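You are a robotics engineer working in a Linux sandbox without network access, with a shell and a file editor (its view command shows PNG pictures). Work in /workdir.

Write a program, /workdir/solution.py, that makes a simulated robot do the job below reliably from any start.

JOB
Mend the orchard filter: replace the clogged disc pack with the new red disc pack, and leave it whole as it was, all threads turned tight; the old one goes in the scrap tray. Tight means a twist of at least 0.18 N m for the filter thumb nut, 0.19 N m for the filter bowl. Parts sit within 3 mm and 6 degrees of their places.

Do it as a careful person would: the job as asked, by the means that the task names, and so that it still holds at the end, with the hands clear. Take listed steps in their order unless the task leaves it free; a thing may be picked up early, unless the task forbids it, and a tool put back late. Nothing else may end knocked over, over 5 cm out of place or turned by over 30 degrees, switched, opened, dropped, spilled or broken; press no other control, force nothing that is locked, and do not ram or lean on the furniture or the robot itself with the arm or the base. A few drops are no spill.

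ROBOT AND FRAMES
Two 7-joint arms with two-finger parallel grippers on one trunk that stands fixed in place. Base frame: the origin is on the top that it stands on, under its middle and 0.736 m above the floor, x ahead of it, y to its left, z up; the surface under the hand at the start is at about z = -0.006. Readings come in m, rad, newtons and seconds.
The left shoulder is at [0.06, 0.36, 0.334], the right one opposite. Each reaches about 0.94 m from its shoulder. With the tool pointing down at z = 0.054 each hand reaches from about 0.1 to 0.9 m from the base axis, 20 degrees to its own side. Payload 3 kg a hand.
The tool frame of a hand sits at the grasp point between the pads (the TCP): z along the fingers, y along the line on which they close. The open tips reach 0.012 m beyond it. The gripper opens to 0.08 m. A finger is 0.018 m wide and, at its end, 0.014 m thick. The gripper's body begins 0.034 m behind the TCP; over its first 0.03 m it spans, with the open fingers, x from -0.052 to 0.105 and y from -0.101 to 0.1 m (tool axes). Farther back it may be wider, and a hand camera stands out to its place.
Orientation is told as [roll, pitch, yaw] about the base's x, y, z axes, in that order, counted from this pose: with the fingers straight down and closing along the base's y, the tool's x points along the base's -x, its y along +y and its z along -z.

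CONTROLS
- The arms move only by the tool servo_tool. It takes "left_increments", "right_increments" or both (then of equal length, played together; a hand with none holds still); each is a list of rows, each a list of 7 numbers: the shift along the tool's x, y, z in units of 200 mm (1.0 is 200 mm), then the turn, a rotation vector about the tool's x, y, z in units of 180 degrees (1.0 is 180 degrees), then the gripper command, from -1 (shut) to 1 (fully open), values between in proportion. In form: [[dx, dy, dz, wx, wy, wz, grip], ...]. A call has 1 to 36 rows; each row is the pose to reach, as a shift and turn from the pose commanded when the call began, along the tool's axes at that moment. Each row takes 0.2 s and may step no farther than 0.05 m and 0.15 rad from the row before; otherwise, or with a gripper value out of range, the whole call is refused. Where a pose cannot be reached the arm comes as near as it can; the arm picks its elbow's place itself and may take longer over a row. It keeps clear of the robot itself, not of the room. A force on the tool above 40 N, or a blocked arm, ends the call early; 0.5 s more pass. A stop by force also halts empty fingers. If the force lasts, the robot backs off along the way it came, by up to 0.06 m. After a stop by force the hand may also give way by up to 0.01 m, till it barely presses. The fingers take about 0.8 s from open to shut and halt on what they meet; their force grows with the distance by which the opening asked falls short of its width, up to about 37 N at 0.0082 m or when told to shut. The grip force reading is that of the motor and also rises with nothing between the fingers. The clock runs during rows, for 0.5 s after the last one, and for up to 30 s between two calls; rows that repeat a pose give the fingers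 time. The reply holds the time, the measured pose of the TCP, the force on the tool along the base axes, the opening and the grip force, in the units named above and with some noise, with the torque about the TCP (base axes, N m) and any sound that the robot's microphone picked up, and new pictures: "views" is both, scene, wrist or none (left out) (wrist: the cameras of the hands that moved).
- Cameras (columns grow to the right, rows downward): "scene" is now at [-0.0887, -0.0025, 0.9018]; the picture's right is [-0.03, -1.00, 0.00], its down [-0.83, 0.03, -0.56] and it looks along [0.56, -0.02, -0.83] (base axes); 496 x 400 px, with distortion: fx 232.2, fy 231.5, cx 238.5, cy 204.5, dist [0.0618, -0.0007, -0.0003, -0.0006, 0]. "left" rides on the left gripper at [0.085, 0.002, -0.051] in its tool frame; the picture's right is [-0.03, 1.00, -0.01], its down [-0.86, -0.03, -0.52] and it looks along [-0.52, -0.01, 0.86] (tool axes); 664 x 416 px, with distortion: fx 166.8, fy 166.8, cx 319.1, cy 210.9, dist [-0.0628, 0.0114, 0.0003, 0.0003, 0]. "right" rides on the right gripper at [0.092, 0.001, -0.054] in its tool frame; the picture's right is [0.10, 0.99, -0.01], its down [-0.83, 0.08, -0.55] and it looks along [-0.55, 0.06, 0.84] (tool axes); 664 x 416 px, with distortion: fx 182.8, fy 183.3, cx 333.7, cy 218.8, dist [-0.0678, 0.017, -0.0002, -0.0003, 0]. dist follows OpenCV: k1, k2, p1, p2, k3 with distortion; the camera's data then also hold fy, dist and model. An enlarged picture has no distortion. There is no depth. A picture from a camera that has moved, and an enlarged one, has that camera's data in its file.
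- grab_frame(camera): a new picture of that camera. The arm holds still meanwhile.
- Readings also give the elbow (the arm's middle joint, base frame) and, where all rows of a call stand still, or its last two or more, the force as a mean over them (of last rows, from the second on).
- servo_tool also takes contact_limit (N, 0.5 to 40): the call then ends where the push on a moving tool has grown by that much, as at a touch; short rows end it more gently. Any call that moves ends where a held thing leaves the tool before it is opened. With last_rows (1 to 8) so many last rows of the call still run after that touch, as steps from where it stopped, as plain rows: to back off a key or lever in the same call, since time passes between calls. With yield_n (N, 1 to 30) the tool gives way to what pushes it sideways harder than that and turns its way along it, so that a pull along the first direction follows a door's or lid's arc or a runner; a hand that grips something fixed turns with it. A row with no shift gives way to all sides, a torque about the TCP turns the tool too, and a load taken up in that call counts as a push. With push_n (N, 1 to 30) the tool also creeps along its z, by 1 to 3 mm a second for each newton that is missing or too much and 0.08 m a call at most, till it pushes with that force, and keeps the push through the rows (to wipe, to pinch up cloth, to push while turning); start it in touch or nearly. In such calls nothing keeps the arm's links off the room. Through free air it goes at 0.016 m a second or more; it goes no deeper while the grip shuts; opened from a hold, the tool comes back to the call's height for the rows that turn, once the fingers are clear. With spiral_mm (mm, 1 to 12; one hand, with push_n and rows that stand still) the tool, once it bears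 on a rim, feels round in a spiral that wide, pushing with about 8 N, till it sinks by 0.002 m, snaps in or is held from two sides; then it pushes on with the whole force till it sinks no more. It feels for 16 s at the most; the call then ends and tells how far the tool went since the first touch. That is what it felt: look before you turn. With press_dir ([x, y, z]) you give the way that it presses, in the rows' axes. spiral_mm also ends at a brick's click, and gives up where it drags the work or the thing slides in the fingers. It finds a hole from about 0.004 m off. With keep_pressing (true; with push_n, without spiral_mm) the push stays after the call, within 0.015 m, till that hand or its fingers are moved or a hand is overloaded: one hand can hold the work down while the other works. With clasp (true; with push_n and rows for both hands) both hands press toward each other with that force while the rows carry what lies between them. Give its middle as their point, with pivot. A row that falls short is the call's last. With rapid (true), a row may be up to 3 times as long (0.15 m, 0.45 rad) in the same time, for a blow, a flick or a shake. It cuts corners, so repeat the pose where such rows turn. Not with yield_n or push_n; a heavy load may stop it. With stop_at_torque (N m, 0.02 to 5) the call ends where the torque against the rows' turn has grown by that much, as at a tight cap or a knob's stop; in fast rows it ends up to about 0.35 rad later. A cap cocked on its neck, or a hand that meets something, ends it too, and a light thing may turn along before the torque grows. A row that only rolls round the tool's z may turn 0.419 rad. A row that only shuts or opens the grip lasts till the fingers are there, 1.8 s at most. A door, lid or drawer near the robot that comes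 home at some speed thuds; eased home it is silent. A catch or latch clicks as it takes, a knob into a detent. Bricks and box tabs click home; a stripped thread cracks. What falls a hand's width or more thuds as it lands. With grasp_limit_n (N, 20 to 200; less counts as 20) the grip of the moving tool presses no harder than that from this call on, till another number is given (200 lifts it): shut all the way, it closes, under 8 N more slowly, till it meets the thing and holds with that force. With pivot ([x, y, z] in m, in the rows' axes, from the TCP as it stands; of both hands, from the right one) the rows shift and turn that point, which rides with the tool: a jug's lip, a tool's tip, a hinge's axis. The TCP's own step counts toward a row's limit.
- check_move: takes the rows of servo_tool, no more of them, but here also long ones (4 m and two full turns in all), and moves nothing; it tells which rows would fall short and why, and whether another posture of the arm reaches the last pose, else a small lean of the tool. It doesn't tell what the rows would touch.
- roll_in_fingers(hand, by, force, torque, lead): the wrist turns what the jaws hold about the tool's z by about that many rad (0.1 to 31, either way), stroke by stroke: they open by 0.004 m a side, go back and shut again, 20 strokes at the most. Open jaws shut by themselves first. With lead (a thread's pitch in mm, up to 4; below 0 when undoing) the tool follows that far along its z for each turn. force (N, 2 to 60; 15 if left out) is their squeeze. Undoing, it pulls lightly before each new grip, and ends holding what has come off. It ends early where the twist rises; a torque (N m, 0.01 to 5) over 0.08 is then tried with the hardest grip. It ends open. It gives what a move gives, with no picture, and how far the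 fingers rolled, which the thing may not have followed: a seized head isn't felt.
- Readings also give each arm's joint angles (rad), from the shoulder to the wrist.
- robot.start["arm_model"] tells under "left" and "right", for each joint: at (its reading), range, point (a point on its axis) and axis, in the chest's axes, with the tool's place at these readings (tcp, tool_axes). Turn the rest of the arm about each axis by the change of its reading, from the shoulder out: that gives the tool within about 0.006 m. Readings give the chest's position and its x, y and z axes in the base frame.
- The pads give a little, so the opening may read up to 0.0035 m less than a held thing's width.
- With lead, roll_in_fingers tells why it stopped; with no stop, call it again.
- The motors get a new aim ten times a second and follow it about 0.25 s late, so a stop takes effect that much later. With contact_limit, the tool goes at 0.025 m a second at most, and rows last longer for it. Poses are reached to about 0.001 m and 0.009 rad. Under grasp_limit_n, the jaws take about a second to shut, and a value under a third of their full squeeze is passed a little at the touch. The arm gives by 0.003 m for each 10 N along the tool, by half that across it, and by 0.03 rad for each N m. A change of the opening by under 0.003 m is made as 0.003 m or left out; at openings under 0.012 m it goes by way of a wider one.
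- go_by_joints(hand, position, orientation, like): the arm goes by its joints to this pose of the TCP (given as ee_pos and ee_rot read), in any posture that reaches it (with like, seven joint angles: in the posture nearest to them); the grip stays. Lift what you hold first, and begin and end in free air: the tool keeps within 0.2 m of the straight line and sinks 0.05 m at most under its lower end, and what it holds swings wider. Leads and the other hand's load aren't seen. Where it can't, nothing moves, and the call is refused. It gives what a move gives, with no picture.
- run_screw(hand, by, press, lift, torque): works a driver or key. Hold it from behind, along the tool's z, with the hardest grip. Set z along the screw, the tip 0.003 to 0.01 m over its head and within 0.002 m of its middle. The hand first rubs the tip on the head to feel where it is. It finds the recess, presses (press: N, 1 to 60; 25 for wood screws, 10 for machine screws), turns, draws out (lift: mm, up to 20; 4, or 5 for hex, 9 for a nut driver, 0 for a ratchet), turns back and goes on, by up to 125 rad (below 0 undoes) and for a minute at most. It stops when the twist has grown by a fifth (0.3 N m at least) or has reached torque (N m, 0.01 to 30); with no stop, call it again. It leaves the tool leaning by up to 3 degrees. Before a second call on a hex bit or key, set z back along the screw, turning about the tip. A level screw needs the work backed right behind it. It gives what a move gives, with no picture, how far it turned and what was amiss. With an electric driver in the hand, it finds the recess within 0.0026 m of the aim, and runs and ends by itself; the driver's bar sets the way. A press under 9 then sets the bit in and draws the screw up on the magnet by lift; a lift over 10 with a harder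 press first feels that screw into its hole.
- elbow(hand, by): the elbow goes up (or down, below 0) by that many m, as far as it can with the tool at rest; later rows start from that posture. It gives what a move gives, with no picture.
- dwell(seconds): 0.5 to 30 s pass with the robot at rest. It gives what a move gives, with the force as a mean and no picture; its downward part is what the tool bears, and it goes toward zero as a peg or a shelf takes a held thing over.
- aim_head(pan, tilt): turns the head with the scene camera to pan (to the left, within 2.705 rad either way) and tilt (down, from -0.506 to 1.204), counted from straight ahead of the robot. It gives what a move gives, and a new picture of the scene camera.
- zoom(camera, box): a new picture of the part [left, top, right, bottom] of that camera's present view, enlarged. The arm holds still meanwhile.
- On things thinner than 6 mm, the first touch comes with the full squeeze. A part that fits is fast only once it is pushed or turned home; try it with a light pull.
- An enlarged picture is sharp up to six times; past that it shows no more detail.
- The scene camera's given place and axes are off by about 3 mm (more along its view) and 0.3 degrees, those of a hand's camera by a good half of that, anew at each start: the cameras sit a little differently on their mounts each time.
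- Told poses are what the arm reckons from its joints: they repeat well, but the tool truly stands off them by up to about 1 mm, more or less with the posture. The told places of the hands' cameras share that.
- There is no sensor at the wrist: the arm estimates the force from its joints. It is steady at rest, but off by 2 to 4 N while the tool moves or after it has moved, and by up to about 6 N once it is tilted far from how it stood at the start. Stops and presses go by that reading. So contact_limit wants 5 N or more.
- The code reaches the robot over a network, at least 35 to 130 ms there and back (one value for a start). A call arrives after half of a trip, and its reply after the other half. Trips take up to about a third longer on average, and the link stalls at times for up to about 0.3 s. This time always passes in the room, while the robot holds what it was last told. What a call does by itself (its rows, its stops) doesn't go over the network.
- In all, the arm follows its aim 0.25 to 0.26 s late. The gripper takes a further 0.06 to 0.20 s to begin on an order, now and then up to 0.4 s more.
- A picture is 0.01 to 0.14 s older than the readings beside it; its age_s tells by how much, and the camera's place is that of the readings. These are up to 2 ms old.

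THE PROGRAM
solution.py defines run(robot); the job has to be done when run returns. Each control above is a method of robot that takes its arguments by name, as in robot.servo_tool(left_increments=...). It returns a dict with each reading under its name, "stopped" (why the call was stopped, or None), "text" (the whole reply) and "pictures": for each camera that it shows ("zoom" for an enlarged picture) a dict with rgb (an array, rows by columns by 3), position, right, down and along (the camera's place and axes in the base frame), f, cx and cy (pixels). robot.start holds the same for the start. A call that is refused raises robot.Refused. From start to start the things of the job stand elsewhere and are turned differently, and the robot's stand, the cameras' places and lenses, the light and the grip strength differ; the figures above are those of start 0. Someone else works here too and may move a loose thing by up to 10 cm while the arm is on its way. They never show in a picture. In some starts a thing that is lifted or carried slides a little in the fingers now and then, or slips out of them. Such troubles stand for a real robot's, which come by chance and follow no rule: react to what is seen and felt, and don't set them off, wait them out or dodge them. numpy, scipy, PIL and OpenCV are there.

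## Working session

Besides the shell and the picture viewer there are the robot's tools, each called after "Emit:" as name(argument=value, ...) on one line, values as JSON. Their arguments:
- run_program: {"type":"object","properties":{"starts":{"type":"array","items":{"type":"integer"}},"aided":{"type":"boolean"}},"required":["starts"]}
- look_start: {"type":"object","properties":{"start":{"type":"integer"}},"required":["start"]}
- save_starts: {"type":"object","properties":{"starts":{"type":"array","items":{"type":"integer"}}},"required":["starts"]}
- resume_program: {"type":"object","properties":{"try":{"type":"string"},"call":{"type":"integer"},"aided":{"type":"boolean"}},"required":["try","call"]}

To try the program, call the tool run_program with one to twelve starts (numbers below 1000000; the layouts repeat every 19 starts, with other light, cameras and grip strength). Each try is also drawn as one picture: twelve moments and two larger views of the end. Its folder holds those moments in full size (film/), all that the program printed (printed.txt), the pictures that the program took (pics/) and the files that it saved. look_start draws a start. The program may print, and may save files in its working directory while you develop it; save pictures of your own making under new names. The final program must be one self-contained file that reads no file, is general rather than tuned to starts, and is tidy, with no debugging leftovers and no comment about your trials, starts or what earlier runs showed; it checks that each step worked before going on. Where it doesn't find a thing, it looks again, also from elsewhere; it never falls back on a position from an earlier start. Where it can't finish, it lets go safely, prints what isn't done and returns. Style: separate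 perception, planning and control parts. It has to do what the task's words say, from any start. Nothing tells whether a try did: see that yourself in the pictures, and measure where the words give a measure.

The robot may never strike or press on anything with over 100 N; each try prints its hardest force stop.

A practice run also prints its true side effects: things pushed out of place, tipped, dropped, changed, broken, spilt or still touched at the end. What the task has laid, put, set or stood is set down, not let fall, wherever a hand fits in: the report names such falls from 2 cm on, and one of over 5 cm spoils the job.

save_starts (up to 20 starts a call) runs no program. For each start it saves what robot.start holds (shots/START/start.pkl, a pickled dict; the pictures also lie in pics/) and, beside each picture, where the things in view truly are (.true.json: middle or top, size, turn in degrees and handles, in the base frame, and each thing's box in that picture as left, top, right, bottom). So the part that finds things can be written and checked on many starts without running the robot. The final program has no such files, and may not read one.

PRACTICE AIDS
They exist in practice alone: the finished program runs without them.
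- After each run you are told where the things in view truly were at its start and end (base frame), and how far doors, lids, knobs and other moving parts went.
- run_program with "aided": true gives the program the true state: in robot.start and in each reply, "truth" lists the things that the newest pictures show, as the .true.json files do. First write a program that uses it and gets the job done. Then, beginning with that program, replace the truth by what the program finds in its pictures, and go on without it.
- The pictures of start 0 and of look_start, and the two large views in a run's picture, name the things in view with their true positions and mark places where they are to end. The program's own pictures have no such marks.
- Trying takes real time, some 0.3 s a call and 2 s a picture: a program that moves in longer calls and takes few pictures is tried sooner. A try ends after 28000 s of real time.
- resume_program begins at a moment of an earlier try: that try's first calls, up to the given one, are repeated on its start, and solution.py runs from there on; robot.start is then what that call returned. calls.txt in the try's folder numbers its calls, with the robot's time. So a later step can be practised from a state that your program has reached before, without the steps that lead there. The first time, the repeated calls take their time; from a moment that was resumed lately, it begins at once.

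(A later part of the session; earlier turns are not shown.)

Emit:
run_program(starts=[5006,5009,5012,5014,5015,5045,5048,5033], aided=true)

```text
start 5006: the program ran to its end; ended at 778 s after 252 calls; force stops 0; side effects: none; picture: runs/065_start5006/film.png
truly, at the start (base frame, m): filter head middle [0.472, 0.09, 0.078], turned 157.0 degrees; red disc pack middle [0.607, -0.072, 0.019], turned 152.0 degrees; yellow disc pack middle [0.472, 0.09, 0.101], turned 157.0 degrees; blue disc pack middle [0.472, 0.09, 0.123], turned 157.0 degrees; filter collar middle [0.472, 0.09, 0.139], turned 157.0 degrees; filter thumb nut middle [0.472, 0.09, 0.152], turned -74.0 degrees; filter bowl middle [0.472, 0.09, 0.127], turned -43.0 degrees; clogged disc pack middle [0.472, 0.09, 0.079], turned 157.0 degrees; filter scrap top [0.193, 0.159, 0.004], turned 131.0 degrees; filter spares board middle [0.645, -0.101, 0.009], turned 170.0 degrees
truly, at the end (base frame, m): filter head middle [0.472, 0.09, 0.078], turned 157.0 degrees; red disc pack middle [0.607, -0.072, 0.019], turned 152.0 degrees; yellow disc pack middle [0.472, 0.09, 0.101], turned 157.0 degrees; blue disc pack middle [0.472, 0.09, 0.123], turned 157.0 degrees; filter collar middle [0.472, 0.09, 0.139], turned 157.0 degrees; filter thumb nut middle [0.472, 0.09, 0.152], turned -74.0 degrees; filter bowl middle [0.324, -0.144, 0.028], turned 82.0 degrees; clogged disc pack middle [0.472, 0.09, 0.079], turned 157.0 degrees; filter scrap top [0.193, 0.159, 0.004], turned 131.0 degrees; orchard filter leaflet middle [0.229, -0.246, 0.132], turned 141.0 degrees; filter spares board middle [0.645, -0.101, 0.009], turned 170.0 degrees; scrap tray middle [0.193, 0.159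, 0.015], turned 131.0 degrees
END             ^^^^^^^^^^^^^^^^^^^^^^^^^^^
ValueError: gave up

start 5009: the program ran to its end; ended at 966 s after 638 calls; force stops 0; side effects: none; picture: runs/065_start5009/film.png
truly, at the start (base frame, m): filter head middle [0.328, -0.057, 0.076], turned 131.0 degrees; red disc pack middle [0.542, -0.136, 0.017], turned 141.0 degrees; yellow disc pack middle [0.328, -0.057, 0.099], turned 131.0 degrees; blue disc pack middle [0.328, -0.057, 0.121], turned 131.0 degrees; filter collar middle [0.328, -0.057, 0.137], turned 131.0 degrees; filter thumb nut middle [0.328, -0.057, 0.151], turned -79.0 degrees; filter bowl middle [0.328, -0.057, 0.126], turned 57.0 degrees; clogged disc pack middle [0.328, -0.057, 0.077], turned 131.0 degrees; filter scrap top [0.194, 0.13, 0.002], turned 152.0 degrees; orange t-shirt middle [0.558, -0.506, 0.036], its own corners (two of the hem, then the upper outer ends) [[0.598, -0.452, 0.006], [0.566, -0.499, 0.006], [0.462, -0.473, 0.005], [0.652, -0.51, 0.005]], the middle of its top edge [0.485, -0.58, 0.006], 21% lying open; filter spares board middle [0.56, -0.077, 0.007], turned 180.0 degrees; small wash basket middle [0.548, -0.503, 0.031], turned 142.0 degrees; orchard filter leaflet middle [0.2, -0.205, 0.131], turned 142.0 degrees
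truly, at the end (base frame, m): filter head middle [0.328, -0.057, 0.076], turned 131.0 degrees; red disc pack middle [0.327, -0.057, 0.077], turned -174.0 degrees; yellow disc pack middle [0.327, -0.057, 0.099], turned 133.0 degrees; blue disc pack middle [0.298, -0.139, 0.018], turned 131.0 degrees; filter collar middle [0.3, 0.201, 0.003], turned 44.0 degrees; filter thumb nut middle [0.699, -0.12, 0.006], turned -45.0 degrees; filter bowl middle [0.441, 0.08, 0.068], turned 100.0 degrees; clogged disc pack middle [0.193, 0.13, 0.013], turned 103.0 degrees; filter scrap top [0.194, 0.13, 0.002], turned 152.0 degrees; filter spares board middle [0.56, -0.077, 0.007], turned 180.0 degrees; orange t-shirt middle [0.558, -0.506, 0.036], its own corners (two of the hem, then the upper outer ends) [[0.598, -0.452, 0.006], [0.566, -0.499, 0.006], [0.462, -0.473, 0.005], [0.652, -0.51, 0.005]], the middle of its top edge [0.485, -0.58, 0.006], 21% lying open; small wash basket middle [0.548, -0.503, 0.031], turned 142.0 degrees; orchard filter leaflet middle [0.199, -0.205, 0.131], turned 142.0 degrees
END             ^^^^^^^^^^^^^^^^^^^^^^^^^^^
ValueError: gave up

start 5012: the program ran to its end; ended at 424 s after 168 calls; force stops 0; side effects: filter bowl is still touched; picture: runs/065_start5012/film.png
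truly, at the start (base frame, m): filter head middle [0.406, 0.083, 0.075], turned 162.0 degrees; red disc pack middle [0.534, -0.085, 0.015], turned 133.0 degrees; yellow disc pack middle [0.406, 0.083, 0.097], turned 162.0 degrees; blue disc pack middle [0.406, 0.083, 0.119], turned 162.0 degrees; filter collar middle [0.406, 0.083, 0.135], turned 162.0 degrees; filter thumb nut middle [0.406, 0.083, 0.15], turned 82.0 degrees; filter bowl middle [0.406, 0.083, 0.122], turned 162.0 degrees; clogged disc pack middle [0.406, 0.083, 0.075], turned 162.0 degrees; filter scrap top [0.149, 0.143, 0.0], turned 128.0 degrees; filter spares board middle [0.569, -0.087, 0.005], turned -162.0 degrees; orchard filter leaflet middle [0.26, -0.235, 0.129], turned 133.0 degrees
truly, at the end (base frame, m): filter head middle [0.406, 0.083, 0.075], turned 162.0 degrees; red disc pack middle [0.534, -0.085, 0.015], turned 133.0 degrees; yellow disc pack middle [0.406, 0.083, 0.097], turned 162.0 degrees; blue disc pack middle [0.406, 0.083, 0.119], turned 162.0 degrees; filter collar middle [0.406, 0.083, 0.135], turned 162.0 degrees; filter thumb nut middle [0.406, 0.083, 0.15], turned 82.0 degrees; filter bowl middle [0.748, -0.113, 0.075], turned -176.0 degrees; clogged disc pack middle [0.406, 0.083, 0.075], turned 162.0 degrees; filter scrap top [0.149, 0.143, 0.0], turned 128.0 degrees; filter spares board middle [0.569, -0.087, 0.005], turned -162.0 degrees
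Could not take the bowl off, since the arm has no room to get there.
The hand is not clear, since the arm has no room to get there.

start 5014: the program ran to its end; ended at 526 s after 183 calls; force stops 0; side effects: filter bowl on the floor; picture: runs/065_start5014/film.png
truly, at the start (base frame, m): filter head middle [0.437, -0.033, 0.068], turned 99.0 degrees; red disc pack middle [0.582, -0.209, 0.006], turned 114.0 degrees; yellow disc pack middle [0.437, -0.033, 0.091], turned 99.0 degrees; blue disc pack middle [0.437, -0.033, 0.113], turned 99.0 degrees; filter collar middle [0.437, -0.033, 0.129], turned 99.0 degrees; filter thumb nut middle [0.437, -0.033, 0.142], turned 99.0 degrees; filter bowl middle [0.437, -0.033, 0.116], turned 99.0 degrees; clogged disc pack middle [0.437, -0.033, 0.069], turned 99.0 degrees; filter scrap top [0.427, 0.191, -0.006], turned 117.0 degrees; scrap tray middle [0.427, 0.191, 0.005], turned 117.0 degrees; filter spares board middle [0.507, -0.268, -0.001], turned 92.0 degrees
truly, at the end (base frame, m): filter head middle [0.437, -0.033, 0.068], turned 99.0 degrees; red disc pack middle [0.582, -0.209, 0.006], turned 115.0 degrees; yellow disc pack middle [0.437, -0.033, 0.091], turned 99.0 degrees; blue disc pack middle [0.437, -0.033, 0.113], turned 99.0 degrees; filter collar middle [0.437, -0.033, 0.129], turned 99.0 degrees; filter thumb nut middle [0.437, -0.033, 0.142], turned 99.0 degrees; filter bowl middle [1.646, 0.565, -0.711], turned 31.0 degrees; clogged disc pack middle [0.437, -0.033, 0.069], turned 99.0 degrees; filter scrap top [0.427, 0.191, -0.006], turned 117.0 degrees; filter spares board middle [0.507, -0.268, -0.001], turned 92.0 degrees; orchard filter leaflet middle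 [0.206, -0.053, 0.123], turned 97.0 degrees
END             ^^^^^^^^^^^^^^^^^^^^^^^^^^^
ValueError: gave up

start 5015: the program ran to its end; ended at 541 s after 201 calls; force stops 0; side effects: filter bowl on the floor; picture: runs/065_start5015/film.png
truly, at the start (base frame, m): filter head middle [0.521, -0.073, 0.075], turned 100.0 degrees; red disc pack middle [0.561, -0.289, 0.015], turned 100.0 degrees; yellow disc pack middle [0.521, -0.073, 0.097], turned 100.0 degrees; blue disc pack middle [0.521, -0.073, 0.119], turned 100.0 degrees; filter collar middle [0.521, -0.073, 0.135], turned 100.0 degrees; filter thumb nut middle [0.521, -0.073, 0.149], turned -132.0 degrees; filter bowl middle [0.521, -0.073, 0.123], turned 170.0 degrees; clogged disc pack middle [0.521, -0.073, 0.075], turned 100.0 degrees; filter scrap top [0.394, 0.211, 0.0], turned 115.0 degrees; filter spares board middle [0.511, -0.312, 0.005], turned 46.0 degrees
truly, at the end (base frame, m): filter head middle [0.521, -0.073, 0.075], turned 100.0 degrees; red disc pack middle [0.561, -0.289, 0.015], turned 100.0 degrees; yellow disc pack middle [0.521, -0.072, 0.097], turned 101.0 degrees; blue disc pack middle [0.521, -0.073, 0.119], turned 101.0 degrees; filter collar middle [0.521, -0.073, 0.135], turned 101.0 degrees; filter thumb nut middle [0.521, -0.073, 0.149], turned -133.0 degrees; filter bowl middle [1.041, -0.131, -0.705], turned -83.0 degrees; clogged disc pack middle [0.521, -0.072, 0.075], turned 101.0 degrees; filter scrap top [0.394, 0.211, 0.0], turned 115.0 degrees; scrap tray middle [0.394, 0.211, 0.011], turned 115.0 degrees; orchard filter leaflet middle [0.189, -0.052, 0.129], turned 106.0 degrees
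END             ^^^^^^^^^^^^^^^^^^^^^^^^^^^
ValueError: gave up

start 5045: the program ran to its end; ended at 759 s after 483 calls; force stops 0; side effects: none; picture: runs/065_start5045/film.png
truly, at the start (base frame, m): filter head middle [0.455, -0.114, 0.074], turned 75.0 degrees; red disc pack middle [0.505, -0.363, 0.015], turned 86.0 degrees; yellow disc pack middle [0.455, -0.114, 0.097], turned 75.0 degrees; blue disc pack middle [0.455, -0.114, 0.119], turned 75.0 degrees; filter collar middle [0.455, -0.114, 0.135], turned 75.0 degrees; filter thumb nut middle [0.455, -0.114, 0.148], turned 75.0 degrees; filter bowl middle [0.455, -0.114, 0.123], turned -119.0 degrees; clogged disc pack middle [0.455, -0.114, 0.075], turned 75.0 degrees; filter scrap top [0.492, 0.155, 0.0], turned 91.0 degrees; scrap tray middle [0.492, 0.155, 0.011], turned 91.0 degrees; filter spares board middle [0.486, -0.302, 0.005], turned 88.0 degrees
truly, at the end (base frame, m): filter head middle [0.455, -0.114, 0.074], turned 75.0 degrees; red disc pack middle [0.505, -0.363, 0.015], turned 86.0 degrees; yellow disc pack middle [0.455, -0.114, 0.097], turned 75.0 degrees; blue disc pack middle [0.455, -0.114, 0.119], turned 75.0 degrees; filter collar middle [0.455, -0.114, 0.135], turned 75.0 degrees; filter bowl middle [0.321, 0.26, 0.066], turned -114.0 degrees; clogged disc pack middle [0.455, -0.114, 0.075], turned 75.0 degrees; filter scrap top [0.492, 0.155, 0.0], turned 91.0 degrees; scrap tray middle [0.492, 0.155, 0.011], turned 91.0 degrees
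END             ^^^^^^^^^^^^^^^^^^^^^^^^^^^
ValueError: gave up

start 5048: the program ran to its end; ended at 1347 s after 948 calls; force stops 0; side effects: none; picture: runs/065_start5048/film.png
truly, at the start (base frame, m): filter head middle [0.411, -0.013, 0.076], turned 150.0 degrees; red disc pack middle [0.517, -0.211, 0.017], turned 134.0 degrees; yellow disc pack middle [0.411, -0.013, 0.099], turned 150.0 degrees; blue disc pack middle [0.411, -0.013, 0.121], turned 150.0 degrees; filter collar middle [0.411, -0.013, 0.137], turned 150.0 degrees; filter thumb nut middle [0.411, -0.013, 0.151], turned -159.0 degrees; filter bowl middle [0.411, -0.013, 0.125], turned 38.0 degrees; clogged disc pack middle [0.411, -0.013, 0.077], turned 150.0 degrees; filter scrap top [0.292, 0.162, 0.002], turned 125.0 degrees; filter spares board middle [0.567, -0.225, 0.007], turned 171.0 degrees; orchard filter leaflet middle [0.205, -0.202, 0.13], turned 130.0 degrees
truly, at the end (base frame, m): filter head middle [0.411, -0.013, 0.076], turned 150.0 degrees; red disc pack middle [0.41, -0.013, 0.077], turned 149.0 degrees; yellow disc pack middle [0.411, -0.013, 0.099], turned 141.0 degrees; blue disc pack middle [0.411, -0.013, 0.121], turned 165.0 degrees; filter collar middle [0.411, -0.013, 0.136], turned 69.0 degrees; filter thumb nut middle [0.411, -0.013, 0.149], turned 169.0 degrees; filter bowl middle [0.509, 0.092, 0.027], turned 133.0 degrees; clogged disc pack middle [0.304, 0.171, 0.013], turned 65.0 degrees; filter scrap top [0.292, 0.162, 0.002], turned 125.0 degrees; orange t-shirt middle [0.528, -0.577, 0.035], its own corners (two of the hem, then the upper outer ends) [[0.576, -0.53, 0.005], [0.538, -0.571, 0.005], [0.439, -0.53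, 0.005], [0.621, -0.596, 0.005]], the middle of its top edge [0.446, -0.64, 0.005], 21% lying open; small wash basket middle [0.519, -0.572, 0.031], turned 133.0 degrees
Could not fit the bowl, since the fingers missed the bowl.

start 5033: the program ran to its end; ended at 1101 s after 590 calls; force stops 0; side effects: none; picture: runs/065_start5033/film.png
truly, at the start (base frame, m): filter head middle [0.437, -0.033, 0.068], turned 99.0 degrees; red disc pack middle [0.582, -0.209, 0.006], turned 114.0 degrees; yellow disc pack middle [0.437, -0.033, 0.091], turned 99.0 degrees; blue disc pack middle [0.437, -0.033, 0.113], turned 99.0 degrees; filter collar middle [0.437, -0.033, 0.129], turned 99.0 degrees; filter thumb nut middle [0.437, -0.033, 0.142], turned 99.0 degrees; filter bowl middle [0.437, -0.033, 0.116], turned 99.0 degrees; clogged disc pack middle [0.437, -0.033, 0.069], turned 99.0 degrees; filter scrap top [0.427, 0.191, -0.006], turned 117.0 degrees; filter spares board middle [0.507, -0.268, -0.001], turned 92.0 degrees; orchard filter leaflet middle [0.206, -0.053, 0.123], turned 97.0 degrees; scrap tray middle [0.427, 0.191, 0.005], turned 117.0 degrees
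truly, at the end (base frame, m): filter head middle [0.437, -0.033, 0.068], turned 99.0 degrees; red disc pack middle [0.331, -0.039, 0.001], turned 115.0 degrees; yellow disc pack middle [0.4, -0.28, 0.001], turned -16.0 degrees; blue disc pack middle [0.578, -0.02, 0.001], turned 136.0 degrees; filter collar middle [0.56, 0.061, -0.005], turned 67.0 degrees; filter thumb nut middle [0.598, -0.099, -0.002], turned 165.0 degrees; filter bowl middle [0.639, -0.438, 0.06], turned -124.0 degrees; clogged disc pack middle [0.441, 0.176, 0.005], turned 109.0 degrees; filter scrap top [0.427, 0.191, -0.006], turned 117.0 degrees; filter spares board middle [0.507, -0.268, -0.001], turned 92.0 degrees; orchard filter leaflet middle [0.206, -0.053, 0.123], turned 97.0 degrees
END             ^^^^^^^^^^^^^^^^^^^^^^^^^^^
ValueError: gave up
```

```bash
cd /workdir; for d in runs/065*; do echo == $d; grep -E "DROPPED|TROUBLE|Traceback" $d/dev.log | grep -v "dev drop" | cut -c1-100 | head -16; done
```

```text
== runs/065_start5006
[52 109] DROPPED bowl [424.  42. 326.] head [472.  90.   0.]
[67 148] TROUBLE the arm has no room to get there
[88 250] TROUBLE the arm has no room to get there
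[108 323] TROUBLE the arm has no room to get there
[143 427] TROUBLE the arm has no room to get there
[155 469] TROUBLE the bowl is not to be found within reach
[186 573] TROUBLE the arm has no room to get there
[214 660] TROUBLE the arm has no room to get there
[244 750] TROUBLE the arm has no room to get there
[252 778] TROUBLE the bowl is not to be found within reach
[252 778] Traceback (most recent call last):
Traceback (most recent call last):
== runs/065_start5009
[106 206] DROPPED thumb nut [528. -91. 108.] head [328. -57.  -0.]
[174 307] DROPPED collar [304. 161. 116.] head [328. -57.  -2.]
[335 545] TROUBLE a part slipped out of the fingers
[388 617] TROUBLE a part slipped out of the fingers
[412 652] DROPPED blue disc pack [ 728. -153.  107.] head [328. -57.  -2.]
[453 714] DROPPED blue disc pack [ 708. -149.  106.] head [328. -57.  -2.]
[493 774] DROPPED blue disc pack [334. -94. 280.] head [328. -57.  -2.]
[516 801] TROUBLE the arm has no room to get there
[517 802] TROUBLE the arm has no room to get there
[528 821] TROUBLE the arm has no room to get there
[529 822] TROUBLE the arm has no room to get there
[540 836] TROUBLE the arm has no room to get there
[541 837] TROUBLE the arm has no room to get there
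[551 849] TROUBLE the arm has no room to get there
[552 851] TROUBLE the arm has no room to get there
[574 873] TROUBLE the blue disc pack is not to be found within reach
== runs/065_start5012
[62 120] DROPPED bowl [528.  -4. 218.] head [406.  83.  -4.]
[97 234] DROPPED bowl [659. -97. 173.] head [406.  83.  -4.]
[129 311] DROPPED bowl [ 747. -102.   71.] head [406.  83.  -4.]
[158 379] TROUBLE the arm has no room to get there
[160 389] TROUBLE the arm has no room to get there
[162 398] TROUBLE the arm has no room to get there
[164 407] TROUBLE the arm has no room to get there
[166 416] TROUBLE the arm has no room to get there
[168 424] TROUBLE the arm has no room to get there
[168 424] TROUBLE the arm has no room to get there
[168 424] TROUBLE the arm has no room to get there
[168 424] TROUBLE the arm has no room to get there
[168 424] TROUBLE the arm has no room to get there
[168 424] TROUBLE the arm has no room to get there
[168 424] TROUBLE the arm has no room to get there
[168 424] TROUBLE the arm has no room to get there
== runs/065_start5014
[54 108] DROPPED bowl [ 574. -296.  179.] head [437. -34. -10.]
[111 299] TROUBLE the bowl is not to be found within reach
[183 526] TROUBLE the bowl is not to be found within reach
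[183 526] Traceback (most recent call last):
Traceback (most recent call last):
== runs/065_start5015
[51 102] DROPPED bowl [531. -97. 323.] head [521. -73.  -3.]
[121 309] TROUBLE the bowl is not to be found within reach
[201 541] TROUBLE the bowl is not to be found within reach
[201 541] Traceback (most recent call last):
Traceback (most recent call last):
== runs/065_start5033
[59 116] DROPPED bowl [444. -46. 316.] head [438. -34. -10.]
[121 318] TROUBLE the bowl is not to be found within reach
[167 403] DROPPED bowl [ 500. -156.  219.] head [438. -34. -10.]
[268 580] DROPPED collar [497.  11. 191.] head [438. -33. -10.]
[292 611] TROUBLE a part slipped out of the fingers
[333 675] DROPPED blue disc pack [498. -28. 196.] head [438. -33. -10.]
[437 848] DROPPED red disc pack [422.  25. 191.] head [438. -33. -10.]
[452 867] TROUBLE the arm has no room to get there
[452 867] TROUBLE the arm has no room to get there
[462 888] TROUBLE the arm has no room to get there
[462 888] TROUBLE the arm has no room to get there
[479 918] TROUBLE the arm has no room to get there
[479 918] TROUBLE the arm has no room to get there
[489 936] TROUBLE the arm has no room to get there
[489 936] TROUBLE the arm has no room to get there
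[501 954] TROUBLE the arm has no room to get there
== runs/065_start5045
[108 203] DROPPED thumb nut [ 549. -148.  141.] head [ 455. -113.   -3.]
[296 487] TROUBLE the thumb nut is not to be found within reach
[483 758] TROUBLE the thumb nut is not to be found within reach
[483 758] Traceback (most recent call last):
Traceback (most recent call last):
== runs/065_start5048
[52 102] DROPPED bowl [ 608. -168.  174.] head [410. -14.  -1.]
[88 218] TROUBLE the bowl did not sit well in the fingers
[159 359] DROPPED thumb nut [422. -18. 201.] head [411. -14.  -1.]
[316 542] TROUBLE the arm has no room to get there
[338 542] TROUBLE the arm has no room to get there
[370 556] TROUBLE the thumb nut is not to be found within reach
[458 693] DROPPED yellow disc pack [ 418. -138.  190.] head [411. -14.  -3.]
[578 865] DROPPED yellow disc pack [380.  38. 203.] head [411. -14.  -3.]
[694 1002] DROPPED collar [410. -14. 146.] head [411. -14.  -3.]
[827 1201] DROPPED bowl [446.  22. 322.] head [411. -14.  -3.]
[846 1221] TROUBLE the fingers missed the bowl
[861 1239] TROUBLE the fingers missed the bowl
[876 1256] TROUBLE the fingers missed the bowl
[888 1271] TROUBLE the fingers missed the bowl
[903 1288] TROUBLE the fingers missed the bowl
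[915 1303] TROUBLE the fingers missed the bowl
```

```bash
cd /workdir && ls src dev runs | head -150 && wc -l src/*.py
```

```text
dev:
base.py
build.sh
ed.py
hooks.py
lib.py
mkset.py
mont.py
resume.txt
seg.sh
short.sh
show.py
src_v1
summ.sh
t1.py
t10.py
t11.py
t12.py
t13.py
t14.py
t15.py
t16.py
t17.py
t18.py
t19.py
t2.py
t20.py
t21.py
t22.py
t23.py
t24.py
t25.py
t3.py
t30.py
t31.py
t32.py
t33.py
t34.py
t35.py
t36.py
t4.py
t40.py
t41.py
t42.py
t43.py
t44.py
t45.py
t46.py
t47.py
t48.py
t5.py
t50.py
t51.py
t52.py
t53.py
t54.py
t55.py
t56.py
t6.py
t7.py
t8.py
t9.py
util.py
x_107.py
x_2005.py
x_42.py
x_blind.py
x_bowl.py
x_drop.py
x_idle.py
x_lie.py
x_rem.py
x_slide.py
x_spiral.py
x_stress.py
x_tip.py
x_torque.py

runs:
002_start0
003_start0
004_start0
005_start0
006_start0
007_start1
007_start12
007_start15
007_start16
007_start2
007_start3
007_start4
007_start6
007_start8
007_start9
008_start0
009_start0
010_start0
011_start0
013_start0
013_start1
013_start2
013_start3
013_start4
013_start5
013_start6
013_start7
013_start8
013_start9
014_start10
014_start11
014_start12
014_start13
014_start14
014_start15
014_start16
014_start17
014_start18
015_start1
015_start2
015_start3
015_start5
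016_start1
016_start2
016_start3
016_start5
017_start2
018_start0
018_start15
018_start3
018_start5
019_start0
019_start15
019_start16
019_start3
020_start0
020_start15
020_start3
020_start5
021_start15
022_start15
023_start10
023_start11
023_start12
023_start13
023_start14
023_start16
023_start4
023_start5
023_start6
023_start7
  179 src/10_head.py
  122 src/20_things.py
  172 src/30_picture.py
  218 src/35_find.py
  402 src/50_plan.py
  187 src/70_control.py
  500 src/80_job.py
 1780 total
```

```bash
cd /workdir && cat src/80_job.py
```

```text
class Job:
    """The steps of the repair. Each checks its outcome and raises Trouble where that is wrong."""

    def __init__(self, robot):
        self.troubles = (Trouble, robot.Refused)
        self.arm, self.idle_arm = Arm(robot, "right"), Arm(robot, "left")
        self.eyes = Eyes(robot, self.arm)
        self.bench = Bench()
        self.overview = None    # the latest from the head
        self.load = None        # the part in the fingers
        self.hold = None        # its pose in the tool's frame
        self.missed = []        # tool poses that the arm was held up on its way to

    def steps(self):
        """The whole job, as a series of what is to be done and the call that does it."""
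        yield "find the filter and the tray", self.get_ready
        taken_off = []
        while (part := self.bench.stack[-1]) is not CLOGGED:
            yield f"take the {part.name} off", partial(self.remove, part)
            taken_off.append(part)
        yield "put the clogged pack in the tray", self.discard
        for part in (RED, *reversed(taken_off)):
            yield f"fit the {part.name}", partial(self.install, part)
        yield "leave the clogged pack in the tray", self.check_tray

    def shortcomings(self):
        """What is not yet where it belongs, in words."""
        places = self.bench.places
        if not (CLOGGED in places and TRAY in places and self.bench.in_tray(places[CLOGGED])):
            yield "the clogged pack is not in the tray"
        for part in (RED, YELLOW, BLUE, COLLAR, NUT, BOWL):
            if part not in self.bench.stack:
                yield f"the {part.name} is not on the filter"

    def persist(self, step):
        """Does the step, trying anew after a trouble."""
        for left in reversed(range(ATTEMPTS)):
            try:
                return step()
            except self.troubles as trouble:
                with suppress(*self.troubles):
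                    self.recover(trouble)
                if not left:
                    raise
                print(f"Trying again, since {trouble}.")

    def recover(self, trouble):
        """Notes where a part was lost, and frees the hand unless it carries one."""
        if self.load and not self.holds(self.load):
            self.bench.places[self.load] = resting(self.load, self.bench.under(self.arm.pose))
            self.load = None
        if not self.load:
            self.let_go()
            if isinstance(trouble, NoRoom):
                self.arm.untangle()

    # ---- getting about ----

    def holds(self, part):
        return self.arm.holds(span(part, self.hold))

    def burden(self):
        """Points over the fingers and what they hold, in the tool's frame."""
        points = fingers(self.arm.reading("grip_width"))
        return np.vstack([points, corners_of(self.load, self.hold)]) if self.load else points

    def approach(self, tools, lift=0.0, ahead=0.0):
        """Returns the first tool pose that is in reach, having gone so far over and ahead of it."""
        self.arm.keep_elbow_up()
        choices = list(itertools.islice(distinct(tools), 40))
        choices.sort(key=lambda tool: sum(tool.is_near(other, 0.05, 0.5) for other in self.missed))
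        for tool in choices:
            over = tool.shifted(lift * UP)
            end = over.shifted(ahead * heading(yaw_of(tool)))
            for path in self.bench.routes(self.arm.aim, end, self.burden(), bool(self.load)):
                whole = path + glide(end, over) + glide(over, tool)
                if (self.bench.clears(self.arm.linkage, self.arm.angles, whole)
                        and self.arm.can_follow(whole)):
                    if self.arm.follow(path):
                        return tool
                    self.missed.append(tool)
                    self.arm.rise(HOVER)
                    raise Trouble("the arm was held up")
        raise NoRoom("the arm has no room to get there")

    def grasp(self, part, pose, tool, leeway):
        """Comes down on the part, at least to within the leeway, and shuts the fingers."""
        self.arm.move(tool.at_height(self.arm.aim.p[2]))
        if self.arm.feel_to(tool.p[2], 1.5 * TOUCH) and self.arm.pose.p[2] > tool.p[2] + leeway:
            raise Trouble(f"something is in the way of the fingers at the {part.name}")
        self.arm.centre(tool.p)
        self.hold = self.arm.pose.inverse() @ pose
        self.shut_on(part)

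    def shut_on(self, part):
        self.arm.open_to(0)
        if not self.holds(part):
            raise Trouble(f"the fingers missed the {part.name}")

    def let_go(self):
        """Opens the fingers and lifts them clear."""
        if self.arm.opening == 0:
            self.arm.open_to(min(WIDE_OPEN, self.arm.reading("grip_width") + PLAY))
        self.load = None
        if self.arm.aim.p[2] < TALLEST:
            self.arm.rise(HOVER)

    # ---- looking ----

    def look_from_head(self):
        self.approach([ASIDE])
        return Overview(self.eyes.from_head(TABLE_AREA), self.bench.table)

    def look_from_above(self, place):
        self.approach(self.bench.views(place, 0.26, self.burden()))
        return Overview(self.eyes.from_hand(place + polygon(0.17, 8)), self.bench.table)

    def overviews(self, place):
        """Looks for something from over the place, then from the head, then from all round."""
        yield self.look_from_above(place)
        yield self.look_from_head()
        for spot in sorted(LOOKOUTS, key=lambda spot: apart(spot, place)):
            yield self.look_from_above(spot)

    def survey(self):
        """Notes where the filter, the tray and everything that could be in the way stands."""
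        self.overview = self.look_from_head()
        places = self.bench.places
        for thing in (HEAD, BOARD, TRAY):
            pose = self.overview.find_flat(thing, places.get(thing))
            for spot in [] if thing is BOARD else LOOKOUTS:
                pose = pose or self.look_from_above(spot).find_flat(thing, places.get(thing))
            if pose is None and thing is not BOARD:
                raise Trouble(f"the {thing.name} is not to be seen")
            if pose and (thing not in places or apart(pose.p, places[thing].p) > 0.008):
                places[thing] = pose
            if thing in places:
                self.overview.explain(thing, places[thing])
        self.note_clutter()

    def note_clutter(self):
        for thing, pose in self.bench.everything().items():
            self.overview.explain(thing, pose)
        self.bench.clutter, self.bench.on_table = self.overview.clutter(), self.overview.on_table

    def look_at(self, part, pose):
        """A picture from the hand of the part, if it is at or near that pose."""
        return self.eyes.from_hand(around(corners_of(part, pose)[:, None], 0.012))

    def see_seated(self, part, reach=0.009):
        """Goes over the part's seat and returns the part's pose there, or None."""
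        self.arm.open_to(part.width + PLAY)
        seat = self.bench.seat(part)
        grips = self.bench.grips(part, seat, self.bench.tilt_for(part))
        self.approach(grips, self.bench.lift_for(part))
        guess = seat.p + part.thread / 2 * UP
        return find_upright(self.eyes.from_hand(around(guess, 0.024 + reach)), part, guess, reach)

    def see_filter(self):
        """Checks from beside it that the filter stands where it is thought to."""
        head = self.bench.places[HEAD]
        picture = self.eyes.from_hand(around(head.p + SPINDLE_TIP * UP, 0.03))
        if self.bench.stack:
            top = self.bench.stack[-1]
            pose = find_upright(picture, top, self.bench.seat(top).p, 0.009)
        else:
            pose = find_spindle(picture, head)
        if pose is None:
            self.survey()
            raise Trouble("the filter is not where it stood")
        if apart(pose.p, head.p) > 0.0025:
            self.bench.shift_filter((pose.p - head.p) * LEVEL)

    def see_load(self):
        """Measures how the part sits in the fingers; if it sits badly, it is put down."""
        part, hold = self.load, None
        if not is_makeshift(self.hold):
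            picture = self.look_at(part, self.arm.pose @ self.hold)
            hold = find_held(picture, part, self.arm.pose, self.hold)
        if not self.holds(part):
            raise Trouble(f"the {part.name} is no longer in the fingers")
        if hold is None:
            self.park(part)
            raise Trouble(f"the {part.name} did not sit well in the fingers")
        self.hold = hold

    def see_loose(self, part):
        """The pose of a loose part under the hand, or None if it is no longer there."""
        last = self.bench.places[part]
        return find_loose(self.look_at(part, last), part, spot_under(part, last))

    def see_near(self, part, spot):
        """Goes to look at the spot and returns the pose of the loose part there, or None."""
        views = self.bench.views(spot, part.foot + 0.1, self.burden())
        self.approach(views, ahead=0.04 + 0.4 * part.foot)
        pose = find_loose(self.eyes.from_hand(spot + polygon(part.foot + 0.05, 8)), part, spot)
        return pose if pose and not self.bench.on_spindle(pose) else None

    def guesses(self, part):
        """Spots to look for a loose part: where it was last, then wherever it seems to show."""
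        last = self.bench.places.get(part)
        if last:
            yield spot_under(part, last)
        for overview in self.overviews(self.bench.under(last or self.bench.places[HEAD])):
            for pose in overview.sightings(part, 3):
                yield self.bench.under(pose)

    def is_on_filter(self, part):
        """Tells whether the part is on the filter; one that is lost may have fallen onto it."""
        head = self.bench.places[HEAD]
        loose = part is not self.load and part not in self.bench.stack
        near = apart(self.bench.places.get(part, head).p, head.p) < 0.06
        if loose and near and self.see_seated(part):
            self.bench.places.pop(part, None)
            self.bench.stack.append(part)
        return part in self.bench.stack

    # ---- the steps ----

    def get_ready(self):
        """Parks the idle arm, surveys the table and trues both cameras up."""
        self.idle_arm.rest()
        self.idle_arm.travel(sweep(self.idle_arm.aim, IDLE))
        self.arm.open_to(WIDE_OPEN)
        self.bench = Bench()
        self.survey()
        for spot in LOOKOUTS:
            self.approach(self.bench.views(spot, 0.26, self.burden()))
            if self.eyes.calibrate():
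                break
        bowl = self.see_seated(BOWL, reach=0.024)
        if bowl is None:
            raise Trouble("the bowl is not to be seen on the filter")
        error = self.bench.seat(BOWL).p - bowl.p
        self.eyes.scene_error += error * LEVEL
        self.bench.places = {HEAD: self.bench.places[HEAD].shifted(-error)}
        self.survey()
        for pose in self.overview.sightings(RED, 1):
            self.bench.places[RED] = resting(RED, self.bench.under(pose))
            self.note_clutter()

    def remove(self, part):
        self.take(part)
        self.park(part)

    def discard(self):
        self.take(CLOGGED)
        way_out = self.arm.aim
        try:
            tool = self.approach(self.bench.scrappings(CLOGGED, self.hold), HOVER)
        except NoRoom:
            self.park(CLOGGED)
            raise
        self.set_down(CLOGGED, tool)
        pose = self.see_loose(CLOGGED)
        self.approach([way_out])
        self.survey()
        if pose is None or not self.bench.in_tray(pose):
            raise Trouble("the clogged pack does not lie in the tray")

    def check_tray(self):
        self.survey()
        if not any(map(self.bench.in_tray, self.overview.sightings(CLOGGED, 3))):
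            self.discard()

    def install(self, part):
        if not self.is_on_filter(part):
            self.fetch(part)
            self.put_on(part)
        if part.pitch:
            self.screw_on(part)
        offset = self.see_fitted(part).p - self.bench.seat(part).p
        if np.any(np.abs(offset) > (0.005, 0.005, 0.002)):
            self.take_off(part)
            raise Trouble(f"the {part.name} was not down on its seat")

    # ---- handling the parts ----

    def see_fitted(self, part):
        """The pose of a part that has been put on; it counts as lost if it is not there."""
        pose = self.see_seated(part)
        if pose is None:
            self.survey()
            self.bench.places[part] = resting(self.bench.stack.pop(), self.bench.places[HEAD].p)
            raise Trouble(f"the {part.name} is not to be seen on the filter")
        return pose

    def take(self, part):
        if self.is_on_filter(part):
            self.take_off(part)
        elif self.load is not part:
            self.pick_up(part)
        self.see_load()

    def fetch(self, part):
        """Gets hold of a loose part in the way that its seat calls for."""
        tilt = self.bench.tilt_for(part)
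        for _ in range(3):
            if self.load is not part:
                self.pick_up(part, tilt)
            self.see_load()
            if abs(tilt_in(self.hold) - tilt) < 6 * DEGREE:
                return
            self.park(part)
        raise Trouble(f"the hand gets no good hold of the {part.name}")

    def grasp_seated(self, part, pose):
        if part.pitch or apart(pose.p, self.bench.places[HEAD].p) > 0.003:
            self.bench.shift_filter((pose.p - self.bench.places[HEAD].p) * LEVEL)
        self.grasp(part, pose, Pose(pose @ (part.grip * UP), self.arm.aim.R), leeway=0.002)

    def take_off(self, part):
        """Takes the topmost part off the filter and lifts it clear of the spindle."""
        pose = self.see_seated(part)
        if pose is None:
            self.survey()
            raise Trouble(f"the {part.name} is not to be seen on the filter")
        if part is COLLAR and CLOGGED in self.bench.stack:
            self.bench.shift_filter((pose.p - self.bench.seat(part).p) * UP)
            packs = around(self.bench.seat(self.bench.stack[1]).p, 0.05)
            self.bench.stack[:3] = read_packs(self.eyes.from_hand(packs), self.bench.places[HEAD])
        hover = self.arm.aim.p[2]
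        self.grasp_seated(part, pose)
        if part.pitch:
            self.unscrew(part)
        self.load = self.bench.stack.pop()
        if self.arm.feel_to(hover, 2 * TOUCH):
            self.bench.stack.append(part)
            self.load = None
            raise Trouble(f"the {part.name} did not come up freely")

    def reach_for(self, part, pose, tilt):
        """Goes over a loose part, with that tilt if there is room, and looks at it once more.

        Returns the tool pose for taking it, or None if it is not there.
        """
        for _ in range(2):
            planned = self.bench.places[part] = pose
            self.note_clutter()
            grips = self.bench.grips(part, pose, tilt) + self.bench.grips(part, pose, *TILTS)
            try:
                tool = self.approach(grips + self.bench.makeshift_grips(part, pose), HOVER)
            except NoRoom:
                self.slide_out(part)
                return None
            pose = self.see_loose(part)
            if pose is None:
                return None
            if apart(pose.p, planned.p) < 0.006 and abs(pose.axis @ planned.axis) > math.cos(0.07):
                break
        upended = part is not BOWL and pose.axis @ tool.axis > 0
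        self.bench.places[part] = pose @ Pose(R=turn(math.pi * X * upended))
        return tool.shifted(pose.p - planned.p)

    def slide_out(self, part):
        """Draws a cornered part out under the fingertips, if a second look shows it there."""
        pose = self.bench.places[part]
        shift = self.bench.way_out(part, pose)
        tool = self.approach(self.bench.touches(part, pose, shift), 1.5 * HOVER)
        seen = self.see_loose(part)
        if seen and apart(seen.p, pose.p) < 0.006:
            self.arm.open_to(0)
            if self.arm.feel_to(tool.p[2] - 0.006):
                self.arm.wipe(shift)
                self.bench.places[part] = pose.shifted(0.4 * shift)
            raise Trouble(f"the {part.name} had to be slid into the open")

    def seek(self, part, tilt):
        """Finds a loose part and goes over it. Returns the tool pose for taking it."""
        for spot in self.guesses(part):
            with suppress(NoRoom):
                pose = self.see_near(part, spot)
                if pose and (tool := self.reach_for(part, pose, tilt)):
                    return tool
            self.bench.places.pop(part, None)
        raise NoRoom(f"the {part.name} is not to be found within reach")

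    def pick_up(self, part, tilt=0.0):
        self.arm.open_to(part.width + PLAY)
        tool = self.seek(part, tilt)
        pose = self.bench.places[part]
        if is_makeshift(hold := tool.inverse() @ pose):
            self.arm.open_to(min(WIDE_OPEN, span(part, hold) + PLAY))
        self.grasp(part, pose, tool, leeway=0.005)
        self.load = part
        del self.bench.places[part]
        self.arm.rise(HOVER)

    def set_down(self, part, tool):
        """Lowers the part from over that tool pose until it stands, and lets go of it."""
        touched = any(self.arm.feel_to(tool.p[2] - depth) for depth in (0.008, 0.018))
        if not touched or self.arm.pose.p[2] > tool.p[2] + 0.01:
            self.missed.append(tool)
            self.arm.rise(HOVER)
            self.survey()
            raise Trouble(f"the {part.name} found no footing")
        self.bench.places[part] = self.arm.pose @ self.hold
        self.let_go()

    def park(self, part):
        choose = self.bench.layings if is_makeshift(self.hold) else self.bench.parkings
        self.set_down(part, self.approach(choose(part, self.hold), 0.04))

    def put_on(self, part):
        """Slips the held part over the spindle, down to its seat or into its thread."""
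        fittings = self.bench.fittings(part, self.hold)
        self.approach(fittings, self.bench.lift_for(part) + 0.01, ahead=0.06)
        self.see_filter()
        foot = self.bench.seat(part).p - part.foot * UP
        over_tip = (SPINDLE_TIP + 0.008 - self.bench.seat_height(part)) * UP
        tool = setting(part, self.hold, yaw_of(self.arm.aim), tilt_in(self.hold)).shifted(foot)
        self.arm.move(tool.at_height(self.arm.aim.p[2]))
        self.see_load()
        tool = setting(part, self.hold, yaw_of(self.arm.aim), tilt_in(self.hold)).shifted(foot)
        self.arm.move(tool.shifted(over_tip), 0.008)
        self.arm.centre(foot, self.hold @ (-part.foot * UP))
        depth = tool.p[2] + part.thread
        self.arm.feel_to(depth - 0.005)
        if self.arm.pose.p[2] > depth + 0.0015:
            self.arm.wiggle_down()
        if self.arm.pose.p[2] > depth + 0.0025:
            raise Trouble(f"the {part.name} caught on its way down")
        if part.pitch:
            self.arm.travel(helix(self.arm.aim, self.arm.aim @ self.hold.p, FIRST_TURN, part.pitch))
            if self.follows_pull():
                raise Trouble(f"the {part.name} has not taken its thread")
        self.bench.stack.append(part)
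        self.let_go()

    # ---- the threads ----

    def regrip(self, part, wrist):
        """Lets go, turns the wrist to that angle and grips anew."""
        self.arm.open_to(part.width + 0.01)
        self.arm.roll(wrist - self.arm.wrist)
        self.shut_on(part)

    def follows_pull(self):
        """Tells whether what is in the fingers comes up under a light pull."""
        before = self.arm.aim
        if not self.arm.feel_to(before.p[2] + 0.007):
            return True
        self.arm.move(before)
        return False

    def unscrew(self, part):
        """Turns the part back, stroke by stroke, until it follows a light pull."""
        seated = self.bench.seat(part).p[2] + part.grip
        while self.arm.aim.p[2] < seated + 2 * part.thread:
            if not self.arm.roll(WRIST_RANGE[0] - self.arm.wrist, part.pitch):
                raise Trouble(f"the {part.name} does not turn")
            if self.arm.aim.p[2] > seated + 0.5 * part.thread and self.follows_pull():
                return
            self.regrip(part, WRIST_RANGE[1])
        raise Trouble(f"the {part.name} does not come off")

    def screw_on(self, part):
        """Turns the part on, stroke by stroke, until it is tight."""
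        self.grasp_seated(part, self.see_fitted(part))
        seated = self.bench.seat(part).p[2] + part.grip
        for _ in range(round(2.5 * part.thread / part.pitch)):
            pitch = part.pitch if self.arm.aim.p[2] > seated - 0.001 else 0.0
            free = self.arm.roll(WRIST_RANGE[1] - self.arm.wrist, pitch, stop_at_torque=0.25)
            home = (not free or not pitch) and self.arm.aim.p[2] < seated + 0.003
            if home and self.tighten(part):
                return self.let_go()
            self.regrip(part, WRIST_RANGE[0])
        raise Trouble(f"the {part.name} does not get tight")

    def tighten(self, part):
        """Turns on slowly, and tells whether that took on average the twist that is asked for."""
        self.arm.open_to(part.width + 0.01)
        self.arm.roll(WRIST_RANGE[0] + 1 - self.arm.wrist)
        unloaded = self.arm.mean_twist(1.0)
        self.shut_on(part)
        return self.arm.mean_twist(1.0) - unloaded >= part.twist

    def finish(self):
        """Puts down whatever is in the fingers and takes the hand away."""
        if self.load:
            self.park(self.load)
        self.approach([ASIDE])


def run(robot):
    job = Job(robot)
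    for what, step in job.steps():
        try:
            job.persist(step)
        except job.troubles as trouble:
            print(f"Could not {what}, since {trouble}.")
            for shortcoming in job.shortcomings():
                print(f"Not done: {shortcoming}.")
            break
    else:
        print("The filter is mended, and the clogged pack is in the tray.")
    try:
        job.persist(job.finish)
    except job.troubles as trouble:
        print(f"The hand is not clear, since {trouble}.")
```

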